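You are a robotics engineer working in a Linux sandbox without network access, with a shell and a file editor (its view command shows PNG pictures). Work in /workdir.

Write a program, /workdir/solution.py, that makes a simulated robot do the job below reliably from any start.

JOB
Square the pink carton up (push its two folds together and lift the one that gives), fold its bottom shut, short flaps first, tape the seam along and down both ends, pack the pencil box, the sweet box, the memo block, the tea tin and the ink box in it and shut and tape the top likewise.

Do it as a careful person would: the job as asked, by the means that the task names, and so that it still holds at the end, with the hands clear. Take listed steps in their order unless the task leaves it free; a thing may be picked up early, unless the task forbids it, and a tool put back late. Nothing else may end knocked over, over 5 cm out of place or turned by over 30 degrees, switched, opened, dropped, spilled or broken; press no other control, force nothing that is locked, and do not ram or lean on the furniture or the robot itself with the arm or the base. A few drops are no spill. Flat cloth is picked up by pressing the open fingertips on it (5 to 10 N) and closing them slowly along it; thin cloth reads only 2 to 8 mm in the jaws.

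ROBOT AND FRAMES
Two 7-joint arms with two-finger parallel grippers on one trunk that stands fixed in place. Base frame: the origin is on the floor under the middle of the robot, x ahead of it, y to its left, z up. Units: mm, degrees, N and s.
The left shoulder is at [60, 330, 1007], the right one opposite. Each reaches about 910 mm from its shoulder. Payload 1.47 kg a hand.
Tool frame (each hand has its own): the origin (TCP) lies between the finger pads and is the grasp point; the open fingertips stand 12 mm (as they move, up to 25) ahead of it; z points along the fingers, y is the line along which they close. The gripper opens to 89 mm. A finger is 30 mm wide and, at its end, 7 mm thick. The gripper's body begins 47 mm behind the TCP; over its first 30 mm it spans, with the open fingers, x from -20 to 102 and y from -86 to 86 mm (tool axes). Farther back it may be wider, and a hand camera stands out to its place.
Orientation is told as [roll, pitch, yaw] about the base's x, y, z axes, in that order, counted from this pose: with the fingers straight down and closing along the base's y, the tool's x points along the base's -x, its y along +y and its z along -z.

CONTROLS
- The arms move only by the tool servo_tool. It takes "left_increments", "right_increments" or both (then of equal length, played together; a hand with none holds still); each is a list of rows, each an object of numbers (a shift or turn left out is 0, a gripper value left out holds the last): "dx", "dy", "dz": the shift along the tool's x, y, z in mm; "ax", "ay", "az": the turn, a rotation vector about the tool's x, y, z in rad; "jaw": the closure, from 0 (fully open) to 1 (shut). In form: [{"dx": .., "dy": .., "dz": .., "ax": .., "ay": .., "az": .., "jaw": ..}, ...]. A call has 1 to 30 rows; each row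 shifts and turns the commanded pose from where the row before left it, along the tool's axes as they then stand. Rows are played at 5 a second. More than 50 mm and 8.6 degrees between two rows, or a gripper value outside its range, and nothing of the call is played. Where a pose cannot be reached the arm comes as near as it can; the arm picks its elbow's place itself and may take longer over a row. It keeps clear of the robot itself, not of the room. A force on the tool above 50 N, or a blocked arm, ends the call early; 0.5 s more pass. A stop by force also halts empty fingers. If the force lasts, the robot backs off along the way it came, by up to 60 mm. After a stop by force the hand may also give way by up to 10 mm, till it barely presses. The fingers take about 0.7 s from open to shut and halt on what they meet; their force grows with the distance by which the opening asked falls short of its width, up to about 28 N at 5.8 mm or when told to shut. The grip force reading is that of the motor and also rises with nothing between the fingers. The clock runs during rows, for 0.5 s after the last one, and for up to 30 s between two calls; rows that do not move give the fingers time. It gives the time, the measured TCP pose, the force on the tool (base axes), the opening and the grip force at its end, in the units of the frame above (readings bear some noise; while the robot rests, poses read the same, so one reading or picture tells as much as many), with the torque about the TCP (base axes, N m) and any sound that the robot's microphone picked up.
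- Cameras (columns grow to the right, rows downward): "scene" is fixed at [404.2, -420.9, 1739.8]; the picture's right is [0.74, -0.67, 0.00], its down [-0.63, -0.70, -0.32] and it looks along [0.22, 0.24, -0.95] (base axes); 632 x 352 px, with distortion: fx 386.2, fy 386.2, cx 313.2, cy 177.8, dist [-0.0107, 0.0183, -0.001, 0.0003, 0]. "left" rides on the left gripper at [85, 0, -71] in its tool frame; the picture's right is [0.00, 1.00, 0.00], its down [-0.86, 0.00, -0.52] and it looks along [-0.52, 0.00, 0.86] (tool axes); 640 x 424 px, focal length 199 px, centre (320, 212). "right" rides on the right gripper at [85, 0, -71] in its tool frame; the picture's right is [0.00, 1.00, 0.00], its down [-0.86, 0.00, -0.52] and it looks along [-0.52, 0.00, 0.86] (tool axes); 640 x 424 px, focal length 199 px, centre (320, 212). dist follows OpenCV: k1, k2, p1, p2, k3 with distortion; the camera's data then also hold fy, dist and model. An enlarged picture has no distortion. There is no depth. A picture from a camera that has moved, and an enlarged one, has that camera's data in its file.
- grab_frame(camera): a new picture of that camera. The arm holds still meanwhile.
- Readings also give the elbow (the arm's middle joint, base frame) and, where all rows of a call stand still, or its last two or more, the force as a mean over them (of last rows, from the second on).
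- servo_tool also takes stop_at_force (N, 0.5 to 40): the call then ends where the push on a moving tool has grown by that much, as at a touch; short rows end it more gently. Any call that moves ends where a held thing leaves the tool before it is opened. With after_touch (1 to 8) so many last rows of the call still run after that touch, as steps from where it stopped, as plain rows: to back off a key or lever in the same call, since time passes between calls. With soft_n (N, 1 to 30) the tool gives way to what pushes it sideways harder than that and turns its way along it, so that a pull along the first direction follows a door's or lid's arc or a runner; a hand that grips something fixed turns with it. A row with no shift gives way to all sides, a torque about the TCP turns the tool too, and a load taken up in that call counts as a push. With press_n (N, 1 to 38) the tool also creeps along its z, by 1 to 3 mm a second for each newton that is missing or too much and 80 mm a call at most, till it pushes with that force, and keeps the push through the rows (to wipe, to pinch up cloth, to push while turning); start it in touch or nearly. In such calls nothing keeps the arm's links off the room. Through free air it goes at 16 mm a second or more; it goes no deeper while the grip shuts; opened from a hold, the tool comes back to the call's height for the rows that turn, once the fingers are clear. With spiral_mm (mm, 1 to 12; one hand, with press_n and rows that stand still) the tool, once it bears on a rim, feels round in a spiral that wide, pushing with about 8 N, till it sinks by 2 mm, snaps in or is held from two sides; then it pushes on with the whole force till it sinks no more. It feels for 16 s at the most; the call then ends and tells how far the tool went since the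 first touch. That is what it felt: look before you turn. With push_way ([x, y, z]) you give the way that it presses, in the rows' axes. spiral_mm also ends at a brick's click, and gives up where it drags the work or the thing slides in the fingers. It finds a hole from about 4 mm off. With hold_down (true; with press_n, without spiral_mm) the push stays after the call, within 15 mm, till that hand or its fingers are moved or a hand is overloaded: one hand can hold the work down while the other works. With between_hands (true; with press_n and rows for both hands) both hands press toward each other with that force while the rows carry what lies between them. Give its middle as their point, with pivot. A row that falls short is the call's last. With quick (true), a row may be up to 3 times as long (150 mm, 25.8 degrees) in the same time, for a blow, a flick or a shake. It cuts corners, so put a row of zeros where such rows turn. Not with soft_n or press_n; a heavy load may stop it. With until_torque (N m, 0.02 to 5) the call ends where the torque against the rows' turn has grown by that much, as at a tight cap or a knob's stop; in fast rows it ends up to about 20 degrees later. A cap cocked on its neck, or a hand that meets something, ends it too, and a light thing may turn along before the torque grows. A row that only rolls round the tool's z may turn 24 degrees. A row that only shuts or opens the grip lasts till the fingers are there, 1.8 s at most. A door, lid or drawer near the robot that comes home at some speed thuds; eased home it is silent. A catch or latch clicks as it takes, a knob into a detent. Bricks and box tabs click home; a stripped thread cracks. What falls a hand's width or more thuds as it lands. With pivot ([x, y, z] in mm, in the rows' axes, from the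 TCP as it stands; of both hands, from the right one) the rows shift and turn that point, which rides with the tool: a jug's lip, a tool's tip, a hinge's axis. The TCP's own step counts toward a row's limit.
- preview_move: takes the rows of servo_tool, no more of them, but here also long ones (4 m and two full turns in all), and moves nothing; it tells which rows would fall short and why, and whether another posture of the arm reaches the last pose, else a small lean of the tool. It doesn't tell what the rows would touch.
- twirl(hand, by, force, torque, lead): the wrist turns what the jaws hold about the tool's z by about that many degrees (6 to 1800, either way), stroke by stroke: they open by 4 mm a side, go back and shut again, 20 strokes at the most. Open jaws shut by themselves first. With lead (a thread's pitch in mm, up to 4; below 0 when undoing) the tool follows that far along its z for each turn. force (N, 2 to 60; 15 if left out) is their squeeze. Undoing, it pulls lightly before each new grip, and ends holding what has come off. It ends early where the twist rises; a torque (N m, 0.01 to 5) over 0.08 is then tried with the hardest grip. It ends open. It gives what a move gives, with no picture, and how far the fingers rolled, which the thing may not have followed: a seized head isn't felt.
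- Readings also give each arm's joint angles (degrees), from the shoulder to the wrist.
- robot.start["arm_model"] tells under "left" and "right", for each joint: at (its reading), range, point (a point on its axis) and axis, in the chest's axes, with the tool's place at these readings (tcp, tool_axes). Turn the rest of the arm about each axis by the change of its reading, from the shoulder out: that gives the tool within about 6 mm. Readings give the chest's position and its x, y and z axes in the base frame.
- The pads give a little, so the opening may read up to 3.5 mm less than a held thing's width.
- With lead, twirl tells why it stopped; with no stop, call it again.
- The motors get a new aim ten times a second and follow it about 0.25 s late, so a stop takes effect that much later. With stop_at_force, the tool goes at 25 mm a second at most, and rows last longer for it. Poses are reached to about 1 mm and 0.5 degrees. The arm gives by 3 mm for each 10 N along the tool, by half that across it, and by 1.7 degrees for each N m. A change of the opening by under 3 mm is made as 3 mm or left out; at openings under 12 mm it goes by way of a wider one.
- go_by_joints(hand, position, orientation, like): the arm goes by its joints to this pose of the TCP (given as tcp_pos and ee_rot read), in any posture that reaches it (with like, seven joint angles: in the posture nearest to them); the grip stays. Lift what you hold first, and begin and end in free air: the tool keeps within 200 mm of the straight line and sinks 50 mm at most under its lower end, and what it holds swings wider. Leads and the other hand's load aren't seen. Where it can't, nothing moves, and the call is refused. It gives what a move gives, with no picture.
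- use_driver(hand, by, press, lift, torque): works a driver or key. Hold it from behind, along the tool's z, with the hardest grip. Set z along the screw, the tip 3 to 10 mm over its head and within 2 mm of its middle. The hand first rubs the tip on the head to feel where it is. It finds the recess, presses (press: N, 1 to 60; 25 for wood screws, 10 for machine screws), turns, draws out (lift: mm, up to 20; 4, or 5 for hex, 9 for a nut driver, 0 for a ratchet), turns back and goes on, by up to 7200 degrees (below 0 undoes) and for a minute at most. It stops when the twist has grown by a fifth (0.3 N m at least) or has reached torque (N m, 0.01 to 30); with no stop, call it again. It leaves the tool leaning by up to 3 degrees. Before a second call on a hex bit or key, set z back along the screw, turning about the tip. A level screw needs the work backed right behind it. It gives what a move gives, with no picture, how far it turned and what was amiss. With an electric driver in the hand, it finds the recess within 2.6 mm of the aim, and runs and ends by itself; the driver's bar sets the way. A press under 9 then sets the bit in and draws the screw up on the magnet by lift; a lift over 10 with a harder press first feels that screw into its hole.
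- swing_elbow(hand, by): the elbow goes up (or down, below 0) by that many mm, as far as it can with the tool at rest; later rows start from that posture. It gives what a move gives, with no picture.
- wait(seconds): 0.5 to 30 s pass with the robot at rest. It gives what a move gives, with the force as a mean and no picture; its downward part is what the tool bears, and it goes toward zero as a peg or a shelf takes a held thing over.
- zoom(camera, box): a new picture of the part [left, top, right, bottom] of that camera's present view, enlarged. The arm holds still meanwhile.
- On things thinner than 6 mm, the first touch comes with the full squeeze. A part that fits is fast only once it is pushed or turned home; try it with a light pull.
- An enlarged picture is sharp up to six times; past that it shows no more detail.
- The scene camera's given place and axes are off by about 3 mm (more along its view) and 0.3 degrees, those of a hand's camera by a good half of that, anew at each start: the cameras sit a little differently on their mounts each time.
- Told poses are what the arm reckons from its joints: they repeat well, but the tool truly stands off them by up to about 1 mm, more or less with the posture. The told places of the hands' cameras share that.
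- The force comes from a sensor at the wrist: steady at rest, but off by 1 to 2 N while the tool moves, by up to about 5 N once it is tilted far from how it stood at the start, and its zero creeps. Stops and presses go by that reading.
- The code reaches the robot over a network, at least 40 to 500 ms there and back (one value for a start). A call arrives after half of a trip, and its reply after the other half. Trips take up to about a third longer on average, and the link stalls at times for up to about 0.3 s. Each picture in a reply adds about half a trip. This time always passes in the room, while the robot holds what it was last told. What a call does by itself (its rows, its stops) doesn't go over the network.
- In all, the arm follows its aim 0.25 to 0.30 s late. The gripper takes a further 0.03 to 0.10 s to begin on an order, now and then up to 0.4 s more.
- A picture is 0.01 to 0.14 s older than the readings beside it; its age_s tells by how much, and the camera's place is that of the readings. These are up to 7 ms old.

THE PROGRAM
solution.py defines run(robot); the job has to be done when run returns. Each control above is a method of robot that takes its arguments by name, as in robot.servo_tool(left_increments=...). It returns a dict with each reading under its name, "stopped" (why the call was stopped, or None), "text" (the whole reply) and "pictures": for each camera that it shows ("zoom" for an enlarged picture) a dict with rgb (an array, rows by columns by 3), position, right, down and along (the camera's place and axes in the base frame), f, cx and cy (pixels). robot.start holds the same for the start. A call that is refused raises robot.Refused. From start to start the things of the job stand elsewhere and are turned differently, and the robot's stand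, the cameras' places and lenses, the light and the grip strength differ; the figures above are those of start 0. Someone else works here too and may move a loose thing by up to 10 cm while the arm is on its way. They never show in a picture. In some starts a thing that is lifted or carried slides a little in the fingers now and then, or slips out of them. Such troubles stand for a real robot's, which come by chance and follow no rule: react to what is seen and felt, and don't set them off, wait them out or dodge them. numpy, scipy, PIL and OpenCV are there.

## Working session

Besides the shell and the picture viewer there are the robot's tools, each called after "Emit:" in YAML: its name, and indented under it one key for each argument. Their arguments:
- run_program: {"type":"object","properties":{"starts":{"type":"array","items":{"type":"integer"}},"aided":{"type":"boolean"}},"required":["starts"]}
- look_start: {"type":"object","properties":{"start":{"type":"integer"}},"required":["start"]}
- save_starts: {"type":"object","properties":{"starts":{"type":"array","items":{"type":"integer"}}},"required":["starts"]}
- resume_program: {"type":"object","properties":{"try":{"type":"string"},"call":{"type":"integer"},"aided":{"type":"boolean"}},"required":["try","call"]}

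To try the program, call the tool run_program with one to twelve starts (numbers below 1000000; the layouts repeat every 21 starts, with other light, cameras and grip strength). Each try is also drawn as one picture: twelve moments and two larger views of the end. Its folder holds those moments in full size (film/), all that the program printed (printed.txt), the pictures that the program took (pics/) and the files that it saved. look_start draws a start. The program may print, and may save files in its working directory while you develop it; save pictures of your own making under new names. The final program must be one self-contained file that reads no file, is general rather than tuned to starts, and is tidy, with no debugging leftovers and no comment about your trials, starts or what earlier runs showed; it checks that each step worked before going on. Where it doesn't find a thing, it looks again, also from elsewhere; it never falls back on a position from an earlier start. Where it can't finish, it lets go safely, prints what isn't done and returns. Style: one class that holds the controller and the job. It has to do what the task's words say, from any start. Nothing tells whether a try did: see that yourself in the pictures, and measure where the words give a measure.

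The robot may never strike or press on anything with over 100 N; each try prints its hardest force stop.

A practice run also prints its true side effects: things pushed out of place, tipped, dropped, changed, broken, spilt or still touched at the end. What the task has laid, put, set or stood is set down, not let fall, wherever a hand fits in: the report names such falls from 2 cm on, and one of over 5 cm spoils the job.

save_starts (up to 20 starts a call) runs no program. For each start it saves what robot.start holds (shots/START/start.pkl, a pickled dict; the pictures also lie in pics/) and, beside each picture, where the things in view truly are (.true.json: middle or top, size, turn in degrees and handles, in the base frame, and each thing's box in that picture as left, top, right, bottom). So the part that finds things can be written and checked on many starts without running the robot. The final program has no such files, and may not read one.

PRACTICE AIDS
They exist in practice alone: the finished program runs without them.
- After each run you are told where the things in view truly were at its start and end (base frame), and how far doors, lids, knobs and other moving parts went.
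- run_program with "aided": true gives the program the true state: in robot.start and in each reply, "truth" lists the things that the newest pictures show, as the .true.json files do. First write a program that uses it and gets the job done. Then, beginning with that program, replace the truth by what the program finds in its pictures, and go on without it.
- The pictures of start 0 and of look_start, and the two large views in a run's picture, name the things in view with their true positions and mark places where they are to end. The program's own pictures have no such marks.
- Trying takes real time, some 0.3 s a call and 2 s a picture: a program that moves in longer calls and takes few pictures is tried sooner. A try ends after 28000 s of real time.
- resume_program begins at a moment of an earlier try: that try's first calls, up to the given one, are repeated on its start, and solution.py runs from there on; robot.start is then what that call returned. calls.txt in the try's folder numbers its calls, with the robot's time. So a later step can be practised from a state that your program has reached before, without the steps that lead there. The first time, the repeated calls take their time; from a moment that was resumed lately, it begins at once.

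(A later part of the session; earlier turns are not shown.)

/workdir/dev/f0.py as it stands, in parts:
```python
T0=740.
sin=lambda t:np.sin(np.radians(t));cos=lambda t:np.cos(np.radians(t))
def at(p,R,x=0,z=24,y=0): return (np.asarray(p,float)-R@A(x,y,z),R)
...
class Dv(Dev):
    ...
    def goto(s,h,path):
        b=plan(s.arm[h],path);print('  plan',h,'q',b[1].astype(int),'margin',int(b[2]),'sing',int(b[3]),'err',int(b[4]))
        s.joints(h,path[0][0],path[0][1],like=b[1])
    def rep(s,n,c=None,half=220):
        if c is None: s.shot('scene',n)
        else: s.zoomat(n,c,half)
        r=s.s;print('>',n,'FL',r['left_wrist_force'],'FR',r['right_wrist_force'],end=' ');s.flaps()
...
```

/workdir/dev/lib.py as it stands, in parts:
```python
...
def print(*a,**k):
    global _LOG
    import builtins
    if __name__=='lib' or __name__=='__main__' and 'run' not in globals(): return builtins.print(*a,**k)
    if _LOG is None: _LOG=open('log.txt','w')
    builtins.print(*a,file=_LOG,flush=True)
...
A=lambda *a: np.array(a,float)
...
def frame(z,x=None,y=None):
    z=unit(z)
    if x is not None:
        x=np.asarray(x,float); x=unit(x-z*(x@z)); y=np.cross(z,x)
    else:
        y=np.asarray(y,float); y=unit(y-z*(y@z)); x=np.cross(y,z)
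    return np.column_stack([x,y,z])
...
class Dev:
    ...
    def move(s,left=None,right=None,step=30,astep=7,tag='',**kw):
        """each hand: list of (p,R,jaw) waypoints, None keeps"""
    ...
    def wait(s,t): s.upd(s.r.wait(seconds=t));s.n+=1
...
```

View /workdir/m.png

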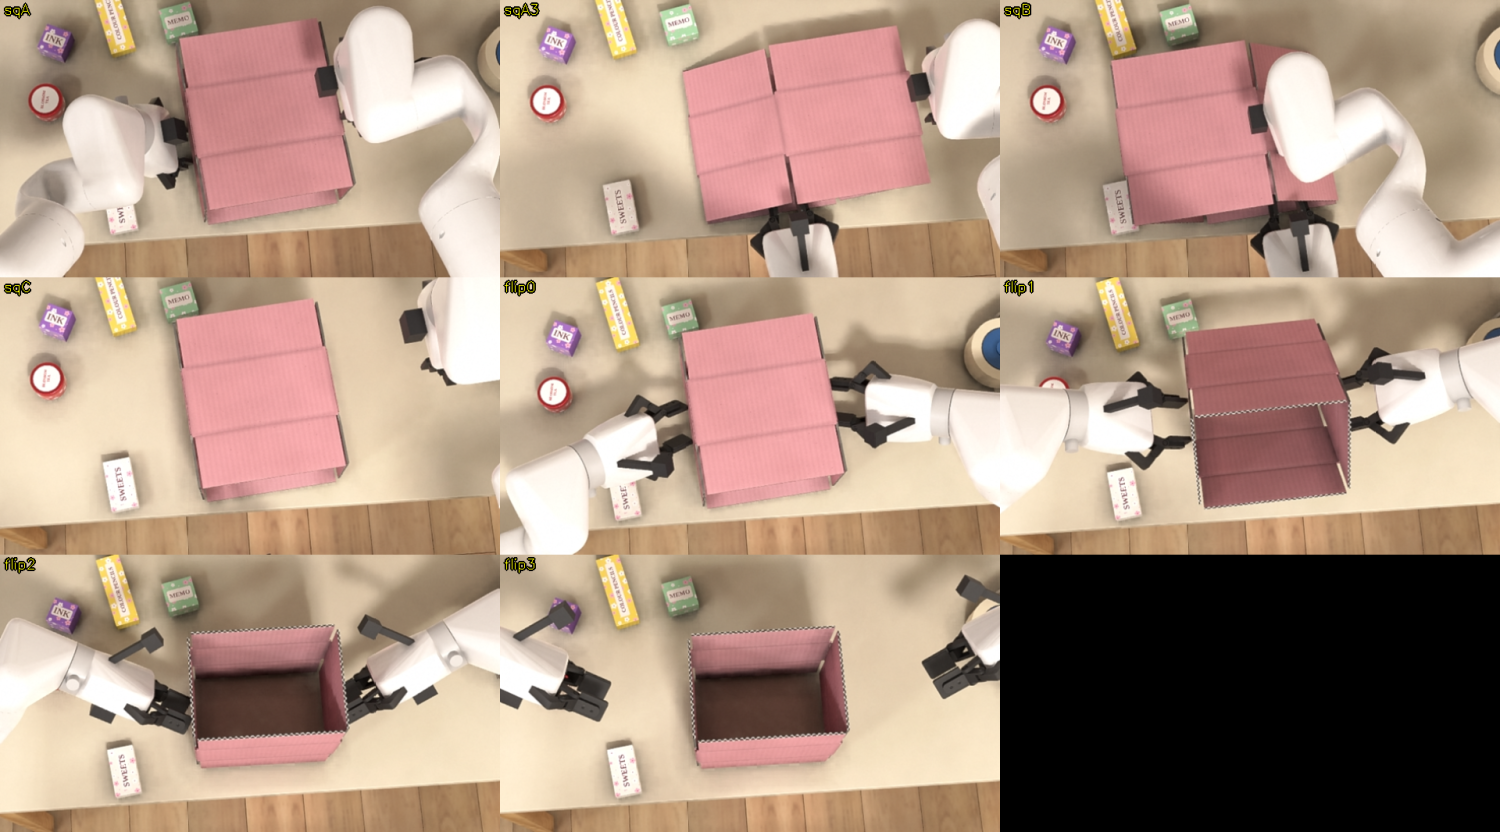

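```bash
cd /workdir; ls dev; cat dev/lib.py
```

```text
e1.py
e10.py
e11.py
e2.py
e3.py
e4.py
e5.py
e6.py
e7.py
e8.py
e9.py
f0.py
f1.py
iktape.py
lay.py
lib.py
log.sh
mk.sh
mont.py
rect.py
seeds.py
tail.py
import numpy as np, cv2, pickle, json
from scipy.spatial.transform import Rotation as Rot
np.set_printoptions(precision=1,suppress=True,linewidth=160)
_LOG=None
def print(*a,**k):
    global _LOG
    import builtins
    if __name__=='lib' or __name__=='__main__' and 'run' not in globals(): return builtins.print(*a,**k)
    if _LOG is None: _LOG=open('log.txt','w')
    builtins.print(*a,file=_LOG,flush=True)
R0=np.diag([-1.,1,-1])
A=lambda *a: np.array(a,float)
def unit(v): v=np.asarray(v,float); return v/np.linalg.norm(v)
def rpy2R(r): return Rot.from_euler('xyz',r,degrees=True).as_matrix()@R0
def R2rpy(R): return Rot.from_matrix(R@R0).as_euler('xyz',degrees=True)
def rot(axis,deg): return Rot.from_rotvec(unit(axis)*np.radians(deg)).as_matrix()
def frame(z,x=None,y=None):
    z=unit(z)
    if x is not None:
        x=np.asarray(x,float); x=unit(x-z*(x@z)); y=np.cross(z,x)
    else:
        y=np.asarray(y,float); y=unit(y-z*(y@z)); x=np.cross(y,z)
    return np.column_stack([x,y,z])
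X,Y,Z=np.eye(3)
class Stop(Exception): pass
class Arm:
    def __init__(s,m,chest=(0,0,1007)):
        s.at=np.array(m['at']);s.rng=np.array(m['range']);s.pt=np.array(m['point'])+chest
        s.ax=np.array([unit(a) for a in m['axis']]);s.tcp=np.array(m['tcp'])+chest;s.R=np.array(m['tool_axes']).T
        s.K=[np.array([[0,-a[2],a[1]],[a[2],0,-a[0]],[-a[1],a[0],0]]) for a in s.ax]
        s.K2=[k@k for k in s.K]
    def fk(s,q,full=False):
        R=np.eye(3);t=np.zeros(3);P=[];W=[]
        d=np.radians(np.asarray(q)-s.at)
        for i in range(7):
            P.append(R@s.pt[i]+t);W.append(R@s.ax[i])
            Ri=np.eye(3)+np.sin(d[i])*s.K[i]+(1-np.cos(d[i]))*s.K2[i]
            t=t+R@(s.pt[i]-Ri@s.pt[i]);R=R@Ri
        p=R@s.tcp+t
        if full: return p,R@s.R,np.array(P),np.array(W)
        return p,R@s.R
    def ik(s,p,R,q0,it=60,margin=2):
        q=np.array(q0,float)
        for k in range(it):
            pc,Rc,P,W=s.fk(q,True)
            e=np.r_[p-pc,200*Rot.from_matrix(R@Rc.T).as_rotvec()]
            if np.linalg.norm(e)<0.5: break
            J=np.vstack([np.cross(W,pc-P).T,200*W.T])
            n=np.linalg.norm(e); e=e*min(1,100/n)
            for _ in range(2):
                dq=np.degrees(J.T@np.linalg.solve(J@J.T+100*np.eye(6),e))
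                bad=((q+dq<s.rng[:,0]+margin)&(dq<0))|((q+dq>s.rng[:,1]-margin)&(dq>0))
                if not bad.any(): break
                J[:,bad]=0
            q=np.clip(q+dq,s.rng[:,0]+margin,s.rng[:,1]-margin)
        pc,Rc=s.fk(q)
        return q,np.linalg.norm(np.r_[p-pc,200*Rot.from_matrix(R@Rc.T).as_rotvec()])
class Dev:
    def __init__(s,robot):
        s.r=robot;s.s=robot.start;s.P={};s.truth={};s.n=0;s.verbose=True;s.strict=True
        s.jaw={h:None for h in('left','right')}
        s.upd(robot.start)
        s.cmd={h:s.pose(h) for h in('left','right')}
    def upd(s,r):
        if 'left_tcp_pos' in r: s.s=r
        t=r.get('truth')
        if t:
            for x in (t['things'] if isinstance(t,dict) else t): s.truth[x['name']]=x
        return r
    def pose(s,h): return np.array(s.s[h+'_tcp_pos']),rpy2R(s.s[h+'_ee_rot'])
    def say(s,hs,tag=''):
        r=s.s
        for h in hs:
            print(f"#{s.n} {tag} t={r['t']} {h[0]} p={r[h+'_tcp_pos']} rpy={r[h+'_ee_rot']} F={r[h+'_wrist_force']} T={r[h+'_torque']} w={r[h+'_grip_width']} q={','.join(str(int(x)) for x in r[h+'_joint angles'])}".replace(', ',' '), (r['stopped'] or '')[:45])
        extra=[l for l in r['text'].split('\n') if not l.startswith(('t:','left_','right_','chest','right joints','left joints','stopped in'))]
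        if extra: print('   >>',' | '.join(extra)[:400])
    def move(s,left=None,right=None,step=30,astep=7,tag='',**kw):
        """each hand: list of (p,R,jaw) waypoints, None keeps"""
        W={h:w for h,w in(('left',left),('right',right)) if w is not None}
        for h in W:
            if isinstance(W[h],tuple): W[h]=[W[h]]
        N=max(len(w) for w in W.values())
        cur={h:s.cmd[h] for h in W}; traj={h:[] for h in W}
        for i in range(N):
            seg={};n=1
            for h,w in W.items():
                wp=w[i] if i<len(w) else (None,)
                wp=tuple(wp)+(None,)*(3-len(wp))
                p=cur[h][0] if wp[0] is None else np.asarray(wp[0],float)
                R=cur[h][1] if wp[1] is None else wp[1]
                rv=Rot.from_matrix(cur[h][1].T@R).as_rotvec()
                n=max(n,int(np.ceil(max(np.linalg.norm(p-cur[h][0])/step,np.degrees(np.linalg.norm(rv))/astep))))
                seg[h]=(p,R,rv,wp[2])
            for h,(p,R,rv,j) in seg.items():
                for k in range(1,n+1):
                    traj[h].append((cur[h][0]+(p-cur[h][0])*k/n,cur[h][1]@Rot.from_rotvec(rv*k/n).as_matrix(),j))
                cur[h]=(p,R)
        n=len(next(iter(traj.values())))
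        for a in range(0,n,30):
            args={}
            for h in W:
                p,R=s.cmd[h];rows=[]
                for (pn,Rn,j) in traj[h][a:a+30]:
                    d=R.T@(pn-p);rv=Rot.from_matrix(R.T@Rn).as_rotvec()
                    if np.linalg.norm(d)>49: d*=49/np.linalg.norm(d)
                    if np.linalg.norm(rv)>.148: rv*=.148/np.linalg.norm(rv)
                    row=dict(dx=d[0],dy=d[1],dz=d[2],ax=rv[0],ay=rv[1],az=rv[2])
                    if j is not None: row['jaw']=j
                    rows.append({k:float(v) for k,v in row.items()});p=p+R@d;R=R@Rot.from_rotvec(rv).as_matrix()
                args[h+'_increments']=rows;s.cmd[h]=(p,R)
            s.upd(s.r.servo_tool(**args,**kw));s.n+=1
            for h in W:
                if s.s['stopped'] or 'out of reach' in s.s['text'] or 'press_n' in kw or 'soft_n' in kw: s.cmd[h]=s.pose(h)
            if s.s['stopped'] and 'held thing left' in s.s['stopped'] and not getattr(s,'holding',False):
                import re
                k=a+int(re.search(r'row (\d+)',s.s['stopped']).group(1))-1;print('   (held-thing stop, resuming)')
                return s.move(**{h:traj[h][k:] for h in W},step=step*1.5,astep=min(8.4,astep*1.2),tag=tag,**kw)
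            if s.s['stopped']: break
        if s.verbose: s.say(W,tag)
        for h in W:
            e=np.linalg.norm(s.pose(h)[0]-cur[h][0]);ea=np.degrees(np.linalg.norm(Rot.from_matrix(s.pose(h)[1].T@cur[h][1]).as_rotvec()))
            if (e>4 or ea>2.5) and not s.s['stopped'] and np.linalg.norm(s.s[h+'_wrist_force'])<3:
                print(f'   !! {h} off by {e:.1f} mm {ea:.1f} deg')
                if not s.verbose: s.say([h])
                if s.strict and e>10: raise Stop()
        return s.s
    def grip(s,h,j):
        s.upd(s.r.servo_tool(**{h+'_increments':[{'jaw':j}]}));s.n+=1;s.say([h],'grip')
    def joints(s,h,p,R,like=None):
        kw={} if like is None else dict(like=[float(x) for x in like])
        s.upd(s.r.go_by_joints(hand=h,position=[float(x) for x in p],orientation=[float(x) for x in R2rpy(R)],**kw));s.n+=1;s.say([h],'joints');s.cmd[h]=s.pose(h)
    def wait(s,t): s.upd(s.r.wait(seconds=t));s.n+=1
    def shot(s,cam,name,box=None):
        r=s.upd(s.r.grab_frame(camera=cam) if box is None else s.r.zoom(camera=cam,box=[int(b) for b in box]));s.n+=1
        pic=r['pictures'][cam if box is None else 'zoom']
        cv2.imwrite(name+'.png',pic['rgb'][...,::-1]);s.P[name]=pic;pickle.dump(pic,open(name+'.pkl','wb'))
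        return pic
    def zoomat(s,name,p,half=200,cam='scene'):
        c=s.scene if cam=='scene' else s.handcam(cam)
        u,v=proj(c,p);d=(np.asarray(p)-c['position'])@c['along'];w=half*c['f']/d
        H,Wd=(352,632) if cam=='scene' else (424,640)
        hh=min(w,H/2);ww=min(hh*Wd/H,Wd/2)
        u=np.clip(u,ww,Wd-ww);v=np.clip(v,hh,H-hh)
        return s.shot(cam,name,[u-ww,v-hh,u+ww,v+hh])
    def handcam(s,h):
        p,R=s.pose(h)
        return dict(position=p+R@A(85,0,-71),right=R@Y,down=R@unit([-.857,0,-.516]),along=R@unit([-.516,0,.857]),f=199.3,cx=320,cy=212)
    @property
    def scene(s):
        if not hasattr(s,'_sc'):
            s._sc=s.r.start.get('pictures',{}).get('scene') or s.shot('scene','_sc')
        return s._sc
    def flaps(s,tag=''):
        print(tag,' '.join(k.replace('pink carton ','').replace(' flap','').replace('bottom','B').replace('top','T').replace(' ','')+'='+str(round(v['now'])) for k,v in sorted(s.truth.items()) if 'now' in v),{k:v for k,v in s.truth.get('pink carton',{}).items() if k in('centre','yaw','tilt')})
def proj(c,p):
    d=np.asarray(p,float)-c['position'];z=d@c['along']
    return np.stack([c['cx']+c['f']*(d@c['right'])/z,c['cy']+c['f']*(d@c['down'])/z],-1)
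def back(c,uv,z):
    d=c['along']+(uv[0]-c['cx'])/c['f']*c['right']+(uv[1]-c['cy'])/c['f']*c['down']
    return c['position']+d*(z-c['position'][2])/d[2]
```

```bash
cd /workdir; cat dev/f0.py | cut -c1-220; cat dev/f1.py; cat dev/mk.sh dev/log.sh dev/mont.py; ls; ls tries 2>/dev/null | tail -5
```

```text
T0=740.
sin=lambda t:np.sin(np.radians(t));cos=lambda t:np.cos(np.radians(t))
def at(p,R,x=0,z=24,y=0): return (np.asarray(p,float)-R@A(x,y,z),R)
def dense(path,step=50,ast=15):
    out=[path[0][:2]]
    for w,w2 in zip(path,path[1:]):
        (p,R),(p2,R2)=w[:2],w2[:2]
        rv=Rot.from_matrix(R.T@R2).as_rotvec();n=int(max(1,np.linalg.norm(p2-p)/step,np.degrees(np.linalg.norm(rv))/ast))
        out+=[(p+(p2-p)*k/n,R@Rot.from_rotvec(rv*k/n).as_matrix()) for k in range(1,n+1)]
    return out
def plan(arm,path,qnow=None):
    D=dense(path);best=None;seen=[]
    for up in ((10,20,0,100),(-35,35,45,110),(-60,60,80,120)):
        for w in ((0,60),(80,60),(-80,60),(0,-40),(80,-50),(-80,-50)):
            for q7 in (-110,0,110):
                q,e=arm.ik(*D[0],A(*up,*w,q7),it=40,margin=5)
                if e>1 or any(np.abs(q-s).max()<20 for s in seen): continue
                seen.append(q);Q=[];E=0
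                for p,R in D:
                    q,e=arm.ik(p,R,q,it=25,margin=4);Q.append(q);E=max(E,e)
                    if e>30: break
                Q=np.array(Q);m=np.minimum(Q-arm.rng[:,0],arm.rng[:,1]-Q).min()
                sing=np.abs(Q[:,5]).min() if (Q[:,5]>0).all() or (Q[:,5]<0).all() else 0
                score=min(m,35)+min(sing,30)-5*max(E-1,0)-.15*np.abs(Q[:,2]).max()-.3*max(0,-Q[:,1].min()-20)
                if best is None or score>best[0]: best=(score,Q[0],m,sing,E)
    return best
class Dv(Dev):
    def __init__(s,robot):
        super().__init__(robot)
        m=robot.start.get('arm_model') or MODEL
        s.arm={h:Arm(m[h]) for h in m}
    def goto(s,h,path):
        b=plan(s.arm[h],path);print('  plan',h,'q',b[1].astype(int),'margin',int(b[2]),'sing',int(b[3]),'err',int(b[4]))
        s.joints(h,path[0][0],path[0][1],like=b[1])
    def rep(s,n,c=None,half=220):
        if c is None: s.shot('scene',n)
        else: s.zoomat(n,c,half)
        r=s.s;print('>',n,'FL',r['left_wrist_force'],'FR',r['right_wrist_force'],end=' ');s.flaps()
    def cart(s):
        t=s.truth['pink carton'];return A(*t['centre'][:2],T0),rot(Z,t['yaw'])@X
MODEL={'left': {'at': [-56.75, -15.32, 7.23, 115.32, 1.92, 79.97, 129.94], 'range': [[-175.0, 175.0], [-116.0, 118.0], [-175.0, 175.0], [-3.0, 181.0], [-175.0, 175.0], [-95.0, 178.0], [-175.0, 175.0]], 'point': [[60.0, 3
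def square(d):
    O,a=d.cart();b=np.cross(Z,a)
    Rl=frame(-Z*cos(2)+a*sin(2),x=-a);Rr=frame(-Z,x=a)
    P=lambda u,v,z:O+u*a+v*b+z*Z
    L=lambda pre,z:at(P(-105+pre,0,z),Rl,-16)
    arc=lambda th,pre,v=0,dz=0:at(P(251.7-pre-150*(1-cos(th)),v,zr+dz+150*(sin(th)-sin(2))),Rr,-16)
    zr=0
    d.move(left=[(P(-150,0,220),Rl,.5),L(-10,70),L(-10,8)],right=[(P(280,0,220),Rr,.5),arc(2,-10,0,70),arc(2,-10,0,8)])
    d.move(left=L(-10,-6),step=1.5,stop_at_force=2);zl=d.pose('left')[0][2]-L(0,0)[0][2]+.8
    d.move(right=arc(2,-10,0,-6),step=1.5,stop_at_force=2);zr=d.pose('right')[0][2]-arc(2,0)[0][2]+7.5;print(zl,zr)
    d.strict=False;d.verbose=False
    Ls=[L(-8,zl),L(8,zl),L(12,zl)];Rs=[arc(2,-8),arc(2,8),arc(4,12)]
    for th,pre in ((4,26),(7,25),(10,22),(15,16),(22,11),(32,8)):
        Rs.append(arc(th,pre,0,-max(0,th-15)/6));Ls.append(L(pre,zl))
    d.move(left=Ls,right=Rs,step=4);d.rep('sqA0',O)
    if d.s['left_wrist_force'][1]>14: raise Stop()
    LL=lambda pre,lean:at(P(-105+pre,0,zl+32*(sin(lean)-sin(2))),frame(-Z*cos(lean)+a*sin(lean),x=-a),-16)
    d.move(left=[L(5,zl),L(4,zl),LL(3,10),LL(3,18),LL(3,24)],right=[arc(45,4,0,-4),arc(55,3,0,-5),arc(66,2,0,-6),arc(77,2,0,-7),arc(87,2,0,-7)],step=6);d.rep('sqA',O)
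    d.move(right=[arc(77,0,0,-7),arc(66,0,0,-7),arc(55,0,0,-6),arc(45,0,0,-6),arc(35,-3,0,-6),arc(25,-8,0,-6),arc(20,-12,0,-6)],left=[LL(2,18),LL(2,10),L(2,zl),L(0,zl)],step=8)
    d.strict=True;d.verbose=True
    d.move(left=[L(-10,zl+2),L(-10,180)]);d.rep('sqA2',O)
    O,a=d.cart();b=np.cross(Z,a)
    Ra=frame(-Z*cos(65)+sin(65)*b,x=Z)
    d.move(left=[(P(-150,-200,220),frame(-Z,x=b)),(P(20,-230,150),Ra,.6),at(P(20,-170,12),Ra,-16),at(P(20,-112,10),Ra,-16)])
    d.move(left=at(P(20,-112,-8),Ra,-16),step=3,stop_at_force=4)
    d.strict=False
    d.move(left=(d.pose('left')[0]-14*Z,Ra));d.rep('sqA3',O)
    ov=lambda t,back=0:at(P(105+back+133*cos(t),-20,1.5+133*sin(t)),Rr,-16)
    d.move(right=[arc(20,-12,-20,-18)]+[arc(t,0,-20,-21) for t in range(20,86,5)]+[ov(t) for t in range(95,136,5)],step=10);d.rep('sqB',O)
    d.wait(8);d.rep('sqB1',O)
    d.move(right=[ov(t) for t in range(130,89,-10)]+[arc(t,-3,-20,-21) for t in (80,70,60)]+[arc(60,-30,0,120)],step=15)
    d.move(left=[at(P(20,-112,12),Ra,-16),at(P(20,-200,30),Ra,-16),(P(-60,-260,220),Ra)]);d.rep('sqC',O)
    d.strict=True
    if not 60<d.truth['pink carton left wall']['now']<125: raise Stop()
def sq(c,n,half,phi,ax):
    R=rot(ax,phi)@frame(-n*cos(30)-Z*sin(30),x=Z)
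    return at(c+n*half,R,16)
def flip(d,c0,n,half,h0,c1,n1,h1,phis=(-40,50),jaw=.4,name='flip'):
    N={'left':1,'right':-1}
    yaw=np.degrees(np.arctan2(np.cross(n,n1)[2],n@n1))
    def pose(h,k,gap,z):
        m=rot(Z,yaw*k)@n
        return sq(c0+(c1-c0)*k+z*Z,m*N[h],half+gap,phis[0]+(phis[1]-phis[0])*k,m)
    lift=[(0,h0),(0,h0+20),(.15,152),(.3,160),(.5,162),(.7,160),(.85,152),(1,h1+15),(1,h1+.5)]
    for h in N: d.goto(h,[pose(h,0,110,260),pose(h,0,70,h0)]+[pose(h,k,0,z) for k,z in lift]+[pose(h,1,90,260)])
    d.move(**{h:[pose(h,0,75,h0+40)+(jaw,),pose(h,0,50,h0)] for h in N})
    d.strict=False
    d.move(**{h:pose(h,0,-5,h0) for h in N},step=5);d.rep(name+'0',c0+80*Z)
    d.move(**{h:[pose(h,k,-5,z) for k,z in lift[1:5]] for h in N},step=12,astep=4);d.rep(name+'1',c0+80*Z)
    d.move(**{h:[pose(h,k,-5,z) for k,z in lift[5:]] for h in N},step=8,astep=4);d.rep(name+'2',c0+80*Z)
    d.move(**{h:[pose(h,1,8,h1)] for h in N},step=4)
    d.strict=True
    d.move(**{h:[pose(h,1,40,h1),pose(h,1,110,280)] for h in N});d.rep(name+'3',c0+80*Z)
def run(robot):
    d=Dv(robot)
    d.goto('left',[(A(450,330,1020),frame(-Z,x=Y))]);d.goto('right',[(A(450,-400,1020),frame(-Z,x=-Y))])
    d.rep('look')
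    square(d)
    O,a=d.cart()
    flip(d,O,-a,105,75,A(600,-40,T0),Y,125.5)
#!/bin/bash
cd /workdir/dev; cat lib.py "$@" tail.py > ../solution.py; python3 -m py_compile ../solution.py
#!/bin/bash
cat $(ls -d /workdir/runs/* | tail -1)/log.txt | sed 's/ T=\[[^]]*\]//; s/[a-z]*[TB]=-\?0 //g; s/stopped in row/STOP/' | cut -c1-${1:-190}
import sys,cv2,numpy as np,glob,os
# mont.py rundir cols name...
d=sorted(glob.glob('/workdir/runs/*'))[-1] if sys.argv[1]=='last' else glob.glob('/workdir/runs/'+sys.argv[1]+'*')[0]
cols=int(sys.argv[2]);names=sys.argv[3:]
fs=[]
for n in names:
    fs+=sorted(glob.glob(f'{d}/{n}.png'))
ims=[]
for f in fs:
    im=cv2.imread(f);h,w=im.shape[:2];k=min(640/w,424/h);im=cv2.resize(im,(int(w*k),int(h*k)),interpolation=cv2.INTER_AREA)
    cv2.putText(im,os.path.basename(f)[:-4],(5,18),0,.6,(0,0,0),3);cv2.putText(im,os.path.basename(f)[:-4],(5,18),0,.6,(0,255,255),1);ims.append(im)
if not ims: cv2.imwrite("/workdir/m.png",np.zeros((8,8,3),np.uint8));sys.exit()
H=max(i.shape[0] for i in ims)
ims=[cv2.copyMakeBorder(i,0,H-i.shape[0],0,640-i.shape[1],0) for i in ims]
while len(ims)%cols: ims.append(np.zeros_like(ims[0]))
g=np.vstack([np.hstack(ims[i:i+cols]) for i in range(0,len(ims),cols)])
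k=min(1,float(os.environ.get('W',1500))/g.shape[1]);g=cv2.resize(g,None,fx=k,fy=k,interpolation=cv2.INTER_AREA)
cv2.imwrite('/workdir/m.png',g);print(d,len(fs))
__pycache__
dev
g0.png
g1.png
m.png
pics
runs
shots
solution.py
start0
```

```bash
cd /workdir; ls runs; cat dev/tail.py; tail -5 runs/025_start2/calls.txt | cut -c1-200; python3 - <<'E'
import pickle
p=pickle.load(open('/workdir/shots/2/start.pkl','rb'))
print(p['text'][:3000])
E
cat shots/2/pics/*scene*.true.json | python3 -c "
import json,sys
t=json.load(sys.stdin)
for x in (t['things'] if isinstance(t,dict) else t): print(x)"; python3 dev/mont.py 025 2 flip3 flip2
```

```text
002_start0
003_start0
004_start0
005_start12
006_start13
007_start7
008_start7
009_start7
010_start7
011_start7
012_start7
013_start7
014_start7
015_start7
016_start7
017_start7
018_start7
019_start7
020_start2
021_start2
022_start2
023_start2
024_start2
025_start2
_run=run
def run(robot):
    import traceback
    try: _run(robot)
    except Exception as e: print('EXC',''.join(traceback.format_exc().splitlines(True)[-7:]))
37 112.4 s zoom
38 114.0 s servo_tool
39 115.0 s servo_tool
40 117.5 s servo_tool
41 117.8 s zoom
t: 0.0
left_tcp_pos: [326.2, 629.2, 1072.7]
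left_ee_rot: [-0.1, 0.1, 0.0]
left_wrist_force: [0.0, 0.0, 0.0]
left_torque: [0.0, 0.0, 0.0]
left_grip_width: 88.8
left_finger_force: 0.1
left_joint angles: [-56.7, -15.3, 7.2, 115.3, 1.9, 80.0, 129.9]
left_elbow: [50.9, 304.1, 1303.0]
right_tcp_pos: [446.5, -122.4, 1027.4]
right_ee_rot: [0.0, -0.1, 0.0]
right_wrist_force: [0.0, 0.0, 0.0]
right_torque: [0.0, 0.0, 0.0]
right_grip_width: 88.8
right_finger_force: 0.0
right_joint angles: [42.5, -8.0, -13.3, 115.4, -2.0, 72.3, -150.1]
right_elbow: [75.1, -332.0, 1304.0]
chest position: [-0.1, -0.2, 1007.0]
chest axes: [[1.0, 0.0, 0.0], [0.0, 1.0, 0.0], [0.0, 0.0, 1.0]]
{'name': 'pink carton', 'centre': [630.0, -36.0, 742.0], 'size': [210.0, 101.0, 4.0], 'yaw': -84.0, 'tilt': 0, 'foot_top_z': [740.0, 743.0]}
{'name': 'pencil box', 'centre': [842.0, 185.0, 751.0], 'size': [125.0, 40.0, 22.0], 'yaw': 14.0, 'tilt': 0, 'foot_top_z': [740.0, 762.0], 'box': [255, 116, 278, 154]}
{'name': 'pink carton inside', 'top': [586.0, -41.0, 818.0], 'size': [198.0, 138.0], 'yaw': -84.0}
{'name': 'sweet box', 'centre': [531.0, 186.0, 753.0], 'size': [78.0, 42.0, 26.0], 'yaw': 8.0, 'tilt': 0, 'foot_top_z': [740.0, 766.0], 'box': [261, 212, 279, 238]}
{'name': 'memo block', 'centre': [824.0, 79.0, 755.0], 'size': [52.0, 52.0, 30.0], 'yaw': -78.0, 'tilt': 0, 'foot_top_z': [740.0, 770.0], 'box': [288, 128, 307, 148]}
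{'name': 'tea tin', 'centre': [704.0, 294.0, 759.0], 'size': [54.0, 54.0, 38.0], 'yaw': -9.0, 'tilt': 0, 'foot_top_z': [740.0, 778.0], 'box': [226, 166, 244, 184]}
{'name': 'ink box', 'centre': [801.0, 277.0, 760.0], 'size': [42.0, 42.0, 40.0], 'yaw': -114.0, 'tilt': 0, 'foot_top_z': [740.0, 780.0], 'box': [231, 138, 249, 157]}
{'name': 'pink carton back bottom flap', 'centre': [558.0, -195.0, 751.0], 'handles': [[533.0, -232.0, 751.0]], 'moves': 'turns', 'axis': [0.11, -0.99, 0.0], 'pivot': [596.0, -191.0, 751.0], 'now': 0.0, 'shut_open': [90.0, 0.0], 'box': [352, 193, 417, 226]}
{'name': 'pink carton front bottom flap', 'centre': [542.0, -46.0, 742.0], 'handles': [[509.0, -16.0, 742.0]], 'moves': 'turns', 'axis': [-0.11, 0.99, 0.0], 'pivot': [580.0, -42.0, 742.0], 'now': 0.0, 'shut_open': [90.0, 0.0], 'box': [312, 204, 360, 234]}
{'name': 'pink carton left bottom flap', 'centre': [543.0, -16.0, 748.0], 'handles': [[516.0, -43.0, 749.0]], 'moves': 'turns', 'axis': [0.11, -0.99, 0.03], 'pivot': [580.0, -12.0, 748.0], 'now': 0.0, 'shut_open': [90.0, 0.0], 'box': [308, 203, 354, 233]}
{'name': 'pink carton back wall', 'centre': [647.0, -185.0, 751.0], 'moves': 'turns', 'axis': [-0.99, -0.11, 0.0], 'pivot': [658.0, -290.0, 749.0], 'now': 178.0, 'shut_open': [90.0, 0.0], 'box': [345, 163, 414, 204]}
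{'name': 'pink carton left wall', 'centre': [627.0, -6.0, 748.0], 'moves': 'turns', 'axis': [-0.99, -0.11, 0.0], 'pivot': [635.0, -81.0, 749.0], 'now': 2.0, 'shut_open': [90.0, 0.0], 'box': [302, 175, 351, 211]}
{'name': 'pink carton back top flap', 'centre': [735.0, -176.0, 751.0], 'handles': [[765.0, -172.0, 751.0]], 'moves': 'turns', 'axis': [-0.11, 0.99, 0.0], 'pivot': [697.0, -180.0, 751.0], 'now': 0.0, 'shut_open': [90.0, 0.0], 'box': [342, 143, 406, 174]}
{'name': 'pink carton left top flap', 'centre': [711.0, 3.0, 748.0], 'handles': [[741.0, 6.0, 748.0]], 'moves': 'turns', 'axis': [-0.11, 0.99, -0.03], 'pivot': [673.0, -1.0, 748.0], 'now': 0.0, 'shut_open': [90.0, 0.0], 'box': [299, 154, 345, 183]}
{'name': 'pink carton front top flap', 'centre': [719.0, -27.0, 742.0], 'handles': [[748.0, -23.0, 742.0]], 'moves': 'turns', 'axis': [0.11, -0.99, 0.0], 'pivot': [681.0, -31.0, 742.0], 'now': 0.0, 'shut_open': [90.0, 0.0], 'box': [299, 154, 346, 175]}
/workdir/runs/025_start2 2
```

View /workdir/m.png

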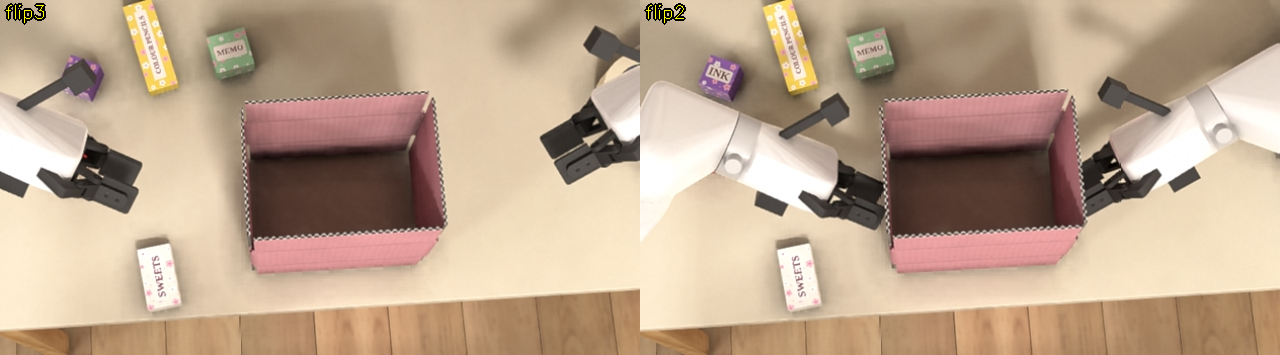

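```bash
cd /workdir; cat > dev/g1.py <<'E'
def fpose(c,n,half,hz,th,r=55,tau=25,off=0):
    R=frame(-Z*cos(tau)-n*sin(tau),x=n)
    dd=Z*cos(th)-n*sin(th);m=n*cos(th)+Z*sin(th)
    p=c+n*half+hz*Z+r*dd+(1.5+off+16*abs(R[:,0]@m))*m
    return at(p,R,0,25)
def run(robot):
    d=Dv(robot)
    d.rep('s0',A(605,-40,900))
    for k,v in d.truth.items():
        if 'carton' in k: print(k,v)
    c=A(605,-40,T0);N={'left':Y,'right':-Y};hz=171.5
    F=lambda h,th,off=0,r=55:fpose(c,N[h],106.5,hz,th,r=r,off=off)
    for h in N: d.goto(h,[F(h,0,90,110),F(h,0,20),F(h,45),F(h,90),F(h,130)])
    d.move(**{h:[F(h,0,20)+(.8,)] for h in N})
    d.strict=False
    def go(a,b,step=10):
        d.move(**{h:[F(h,t) for t in np.linspace(a,b,int(abs(b-a)/10)+2)] for h in N},step=step)
    def rel(t,name):
        d.move(**{h:[F(h,x) for x in np.linspace(t,0,8)]+[F(h,0,20)] for h in N},step=15);d.rep(name,c+170*Z)
    go(0,45);d.rep('a45',c+170*Z)
    go(45,90);d.rep('a90',c+170*Z)
    rel(90,'r90')
    go(0,115);d.rep('a115',c+170*Z)
    rel(115,'r115')
    d.wait(10);d.rep('r115w',c+170*Z)
    go(0,115);d.wait(10);d.rep('a115h',c+170*Z)
    rel(115,'r115h')
    go(0,115);go(115,135,5);d.rep('a135',c+170*Z)
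    rel(135,'r135')
    d.wait(20);d.rep('r135w',c+170*Z)
E
dev/mk.sh f0.py g1.py
```

```text
(no output)
```

Emit:
resume_program:
  try: "025_start2"
  call: 41
  aided: true

```text
start 2: the program ran to its end; ended at 215 s after 29 calls; force stops 0; side effects: none; picture: runs/026_start2/film.png
truly, at the start (base frame, mm): pink carton middle [630.0, -36.0, 742.0], turned -84.0 degrees; pencil box middle [842.0, 185.0, 751.0], turned 14.0 degrees; pink carton inside top [586.0, -41.0, 818.0], turned -84.0 degrees; sweet box middle [531.0, 186.0, 753.0], turned 8.0 degrees; memo block middle [824.0, 79.0, 755.0], turned -78.0 degrees; tea tin middle [704.0, 294.0, 759.0], turned -9.0 degrees; ink box middle [801.0, 277.0, 760.0], turned -114.0 degrees; pink carton back bottom flap middle [558.0, -195.0, 751.0], turned to 0.0 degrees (shut 90.0, open 0.0); pink carton front bottom flap middle [542.0, -46.0, 742.0], turned to 0.0 degrees (shut 90.0, open 0.0); pink carton left bottom flap middle [543.0, -16.0, 748.0], turned to 0.0 degrees (shut 90.0, open 0.0); pink carton back wall middle [647.0, -185.0, 751.0], turned to 178.0 degrees (shut 90.0, open 0.0); pink carton left wall middle [627.0, -6.0, 748.0], turned to 2.0 degrees (shut 90.0, open 0.0); pink carton back top flap middle [735.0, -176.0, 751.0], turned to 0.0 degrees (shut 90.0, open 0.0); pink carton left top flap middle [711.0, 3.0, 748.0], turned to 0.0 degrees (shut 90.0, open 0.0); pink carton front top flap middle [719.0, -27.0, 742.0], turned to 0.0 degrees (shut 90.0, open 0.0)
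truly, at the end (base frame, mm): pink carton middle [528.0, -37.0, 866.0], turned -90.0 degrees; pencil box middle [842.0, 185.0, 751.0], turned 14.0 degrees; pink carton inside top [605.0, -37.0, 911.0], turned -90.0 degrees; sweet box middle [531.0, 186.0, 753.0], turned 8.0 degrees; memo block middle [824.0, 79.0, 755.0], turned -78.0 degrees; tea tin middle [704.0, 294.0, 759.0], turned -9.0 degrees; ink box middle [801.0, 277.0, 760.0], turned -114.0 degrees; pink carton left bottom flap middle [605.0, 32.0, 923.0], turned to 75.6 degrees (shut 90.0, open 0.0); pink carton right bottom flap middle [606.0, -107.0, 921.0], turned to 77.6 degrees (shut 90.0, open 0.0); pink carton left wall middle [605.0, 69.0, 866.0], turned to 89.5 degrees (shut 90.0, open 0.0); pink carton right wall middle [606.0, -144.0, 866.0], turned to 89.5 degrees (shut 90.0, open 0.0); pink carton front bottom flap middle [528.0, -37.0, 955.0], turned to 0.0 degrees (shut 90.0, open 0.0); pink carton back bottom flap middle [682.0, -37.0, 955.0], turned to 0.0 degrees (shut 90.0, open 0.0); pink carton back wall middle [682.0, -37.0, 866.0], turned to 90.5 degrees (shut 90.0, open 0.0); pink carton left top flap middle [605.0, 69.0, 782.0], turned to 0.0 degrees (shut 90.0, open 0.0); pink carton right top flap middle [606.0, -144.0, 782.0], turned to -0.0 degrees (shut 90.0, open 0.0)
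truly, parts that move: pink carton back bottom flap turns from 90 (shut) to 0 (open) degrees: 0 at the start, 0 to 0 on the way, 0 at the end; pink carton front bottom flap turns from 90 (shut) to 0 (open) degrees: 0 at the start, 0 to 0.3 on the way, 0 at the end; pink carton left bottom flap turns from 90 (shut) to 0 (open) degrees: 0 at the start, 0 to 133.1 on the way, 75.6 at the end; pink carton back wall turns from 90 (shut) to 0 (open) degrees: 178 at the start, 45 to 178 on the way, 90.5 at the end; pink carton left wall turns from 90 (shut) to 0 (open) degrees: 2 at the start, 2 to 135 on the way, 89.5 at the end; pink carton back top flap turns from 90 (shut) to 0 (open) degrees: 0 at the start, -0.2 to 1.1 on the way, -0.2 at the end; pink carton left top flap turns from 90 (shut) to 0 (open) degrees: 0 at the start, 0 to 0 on the way, 0 at the end; pink carton front top flap turns from 90 (shut) to 0 (open) degrees: 0 at the start, 0 to 1.6 on the way, 1.6 at the end
```

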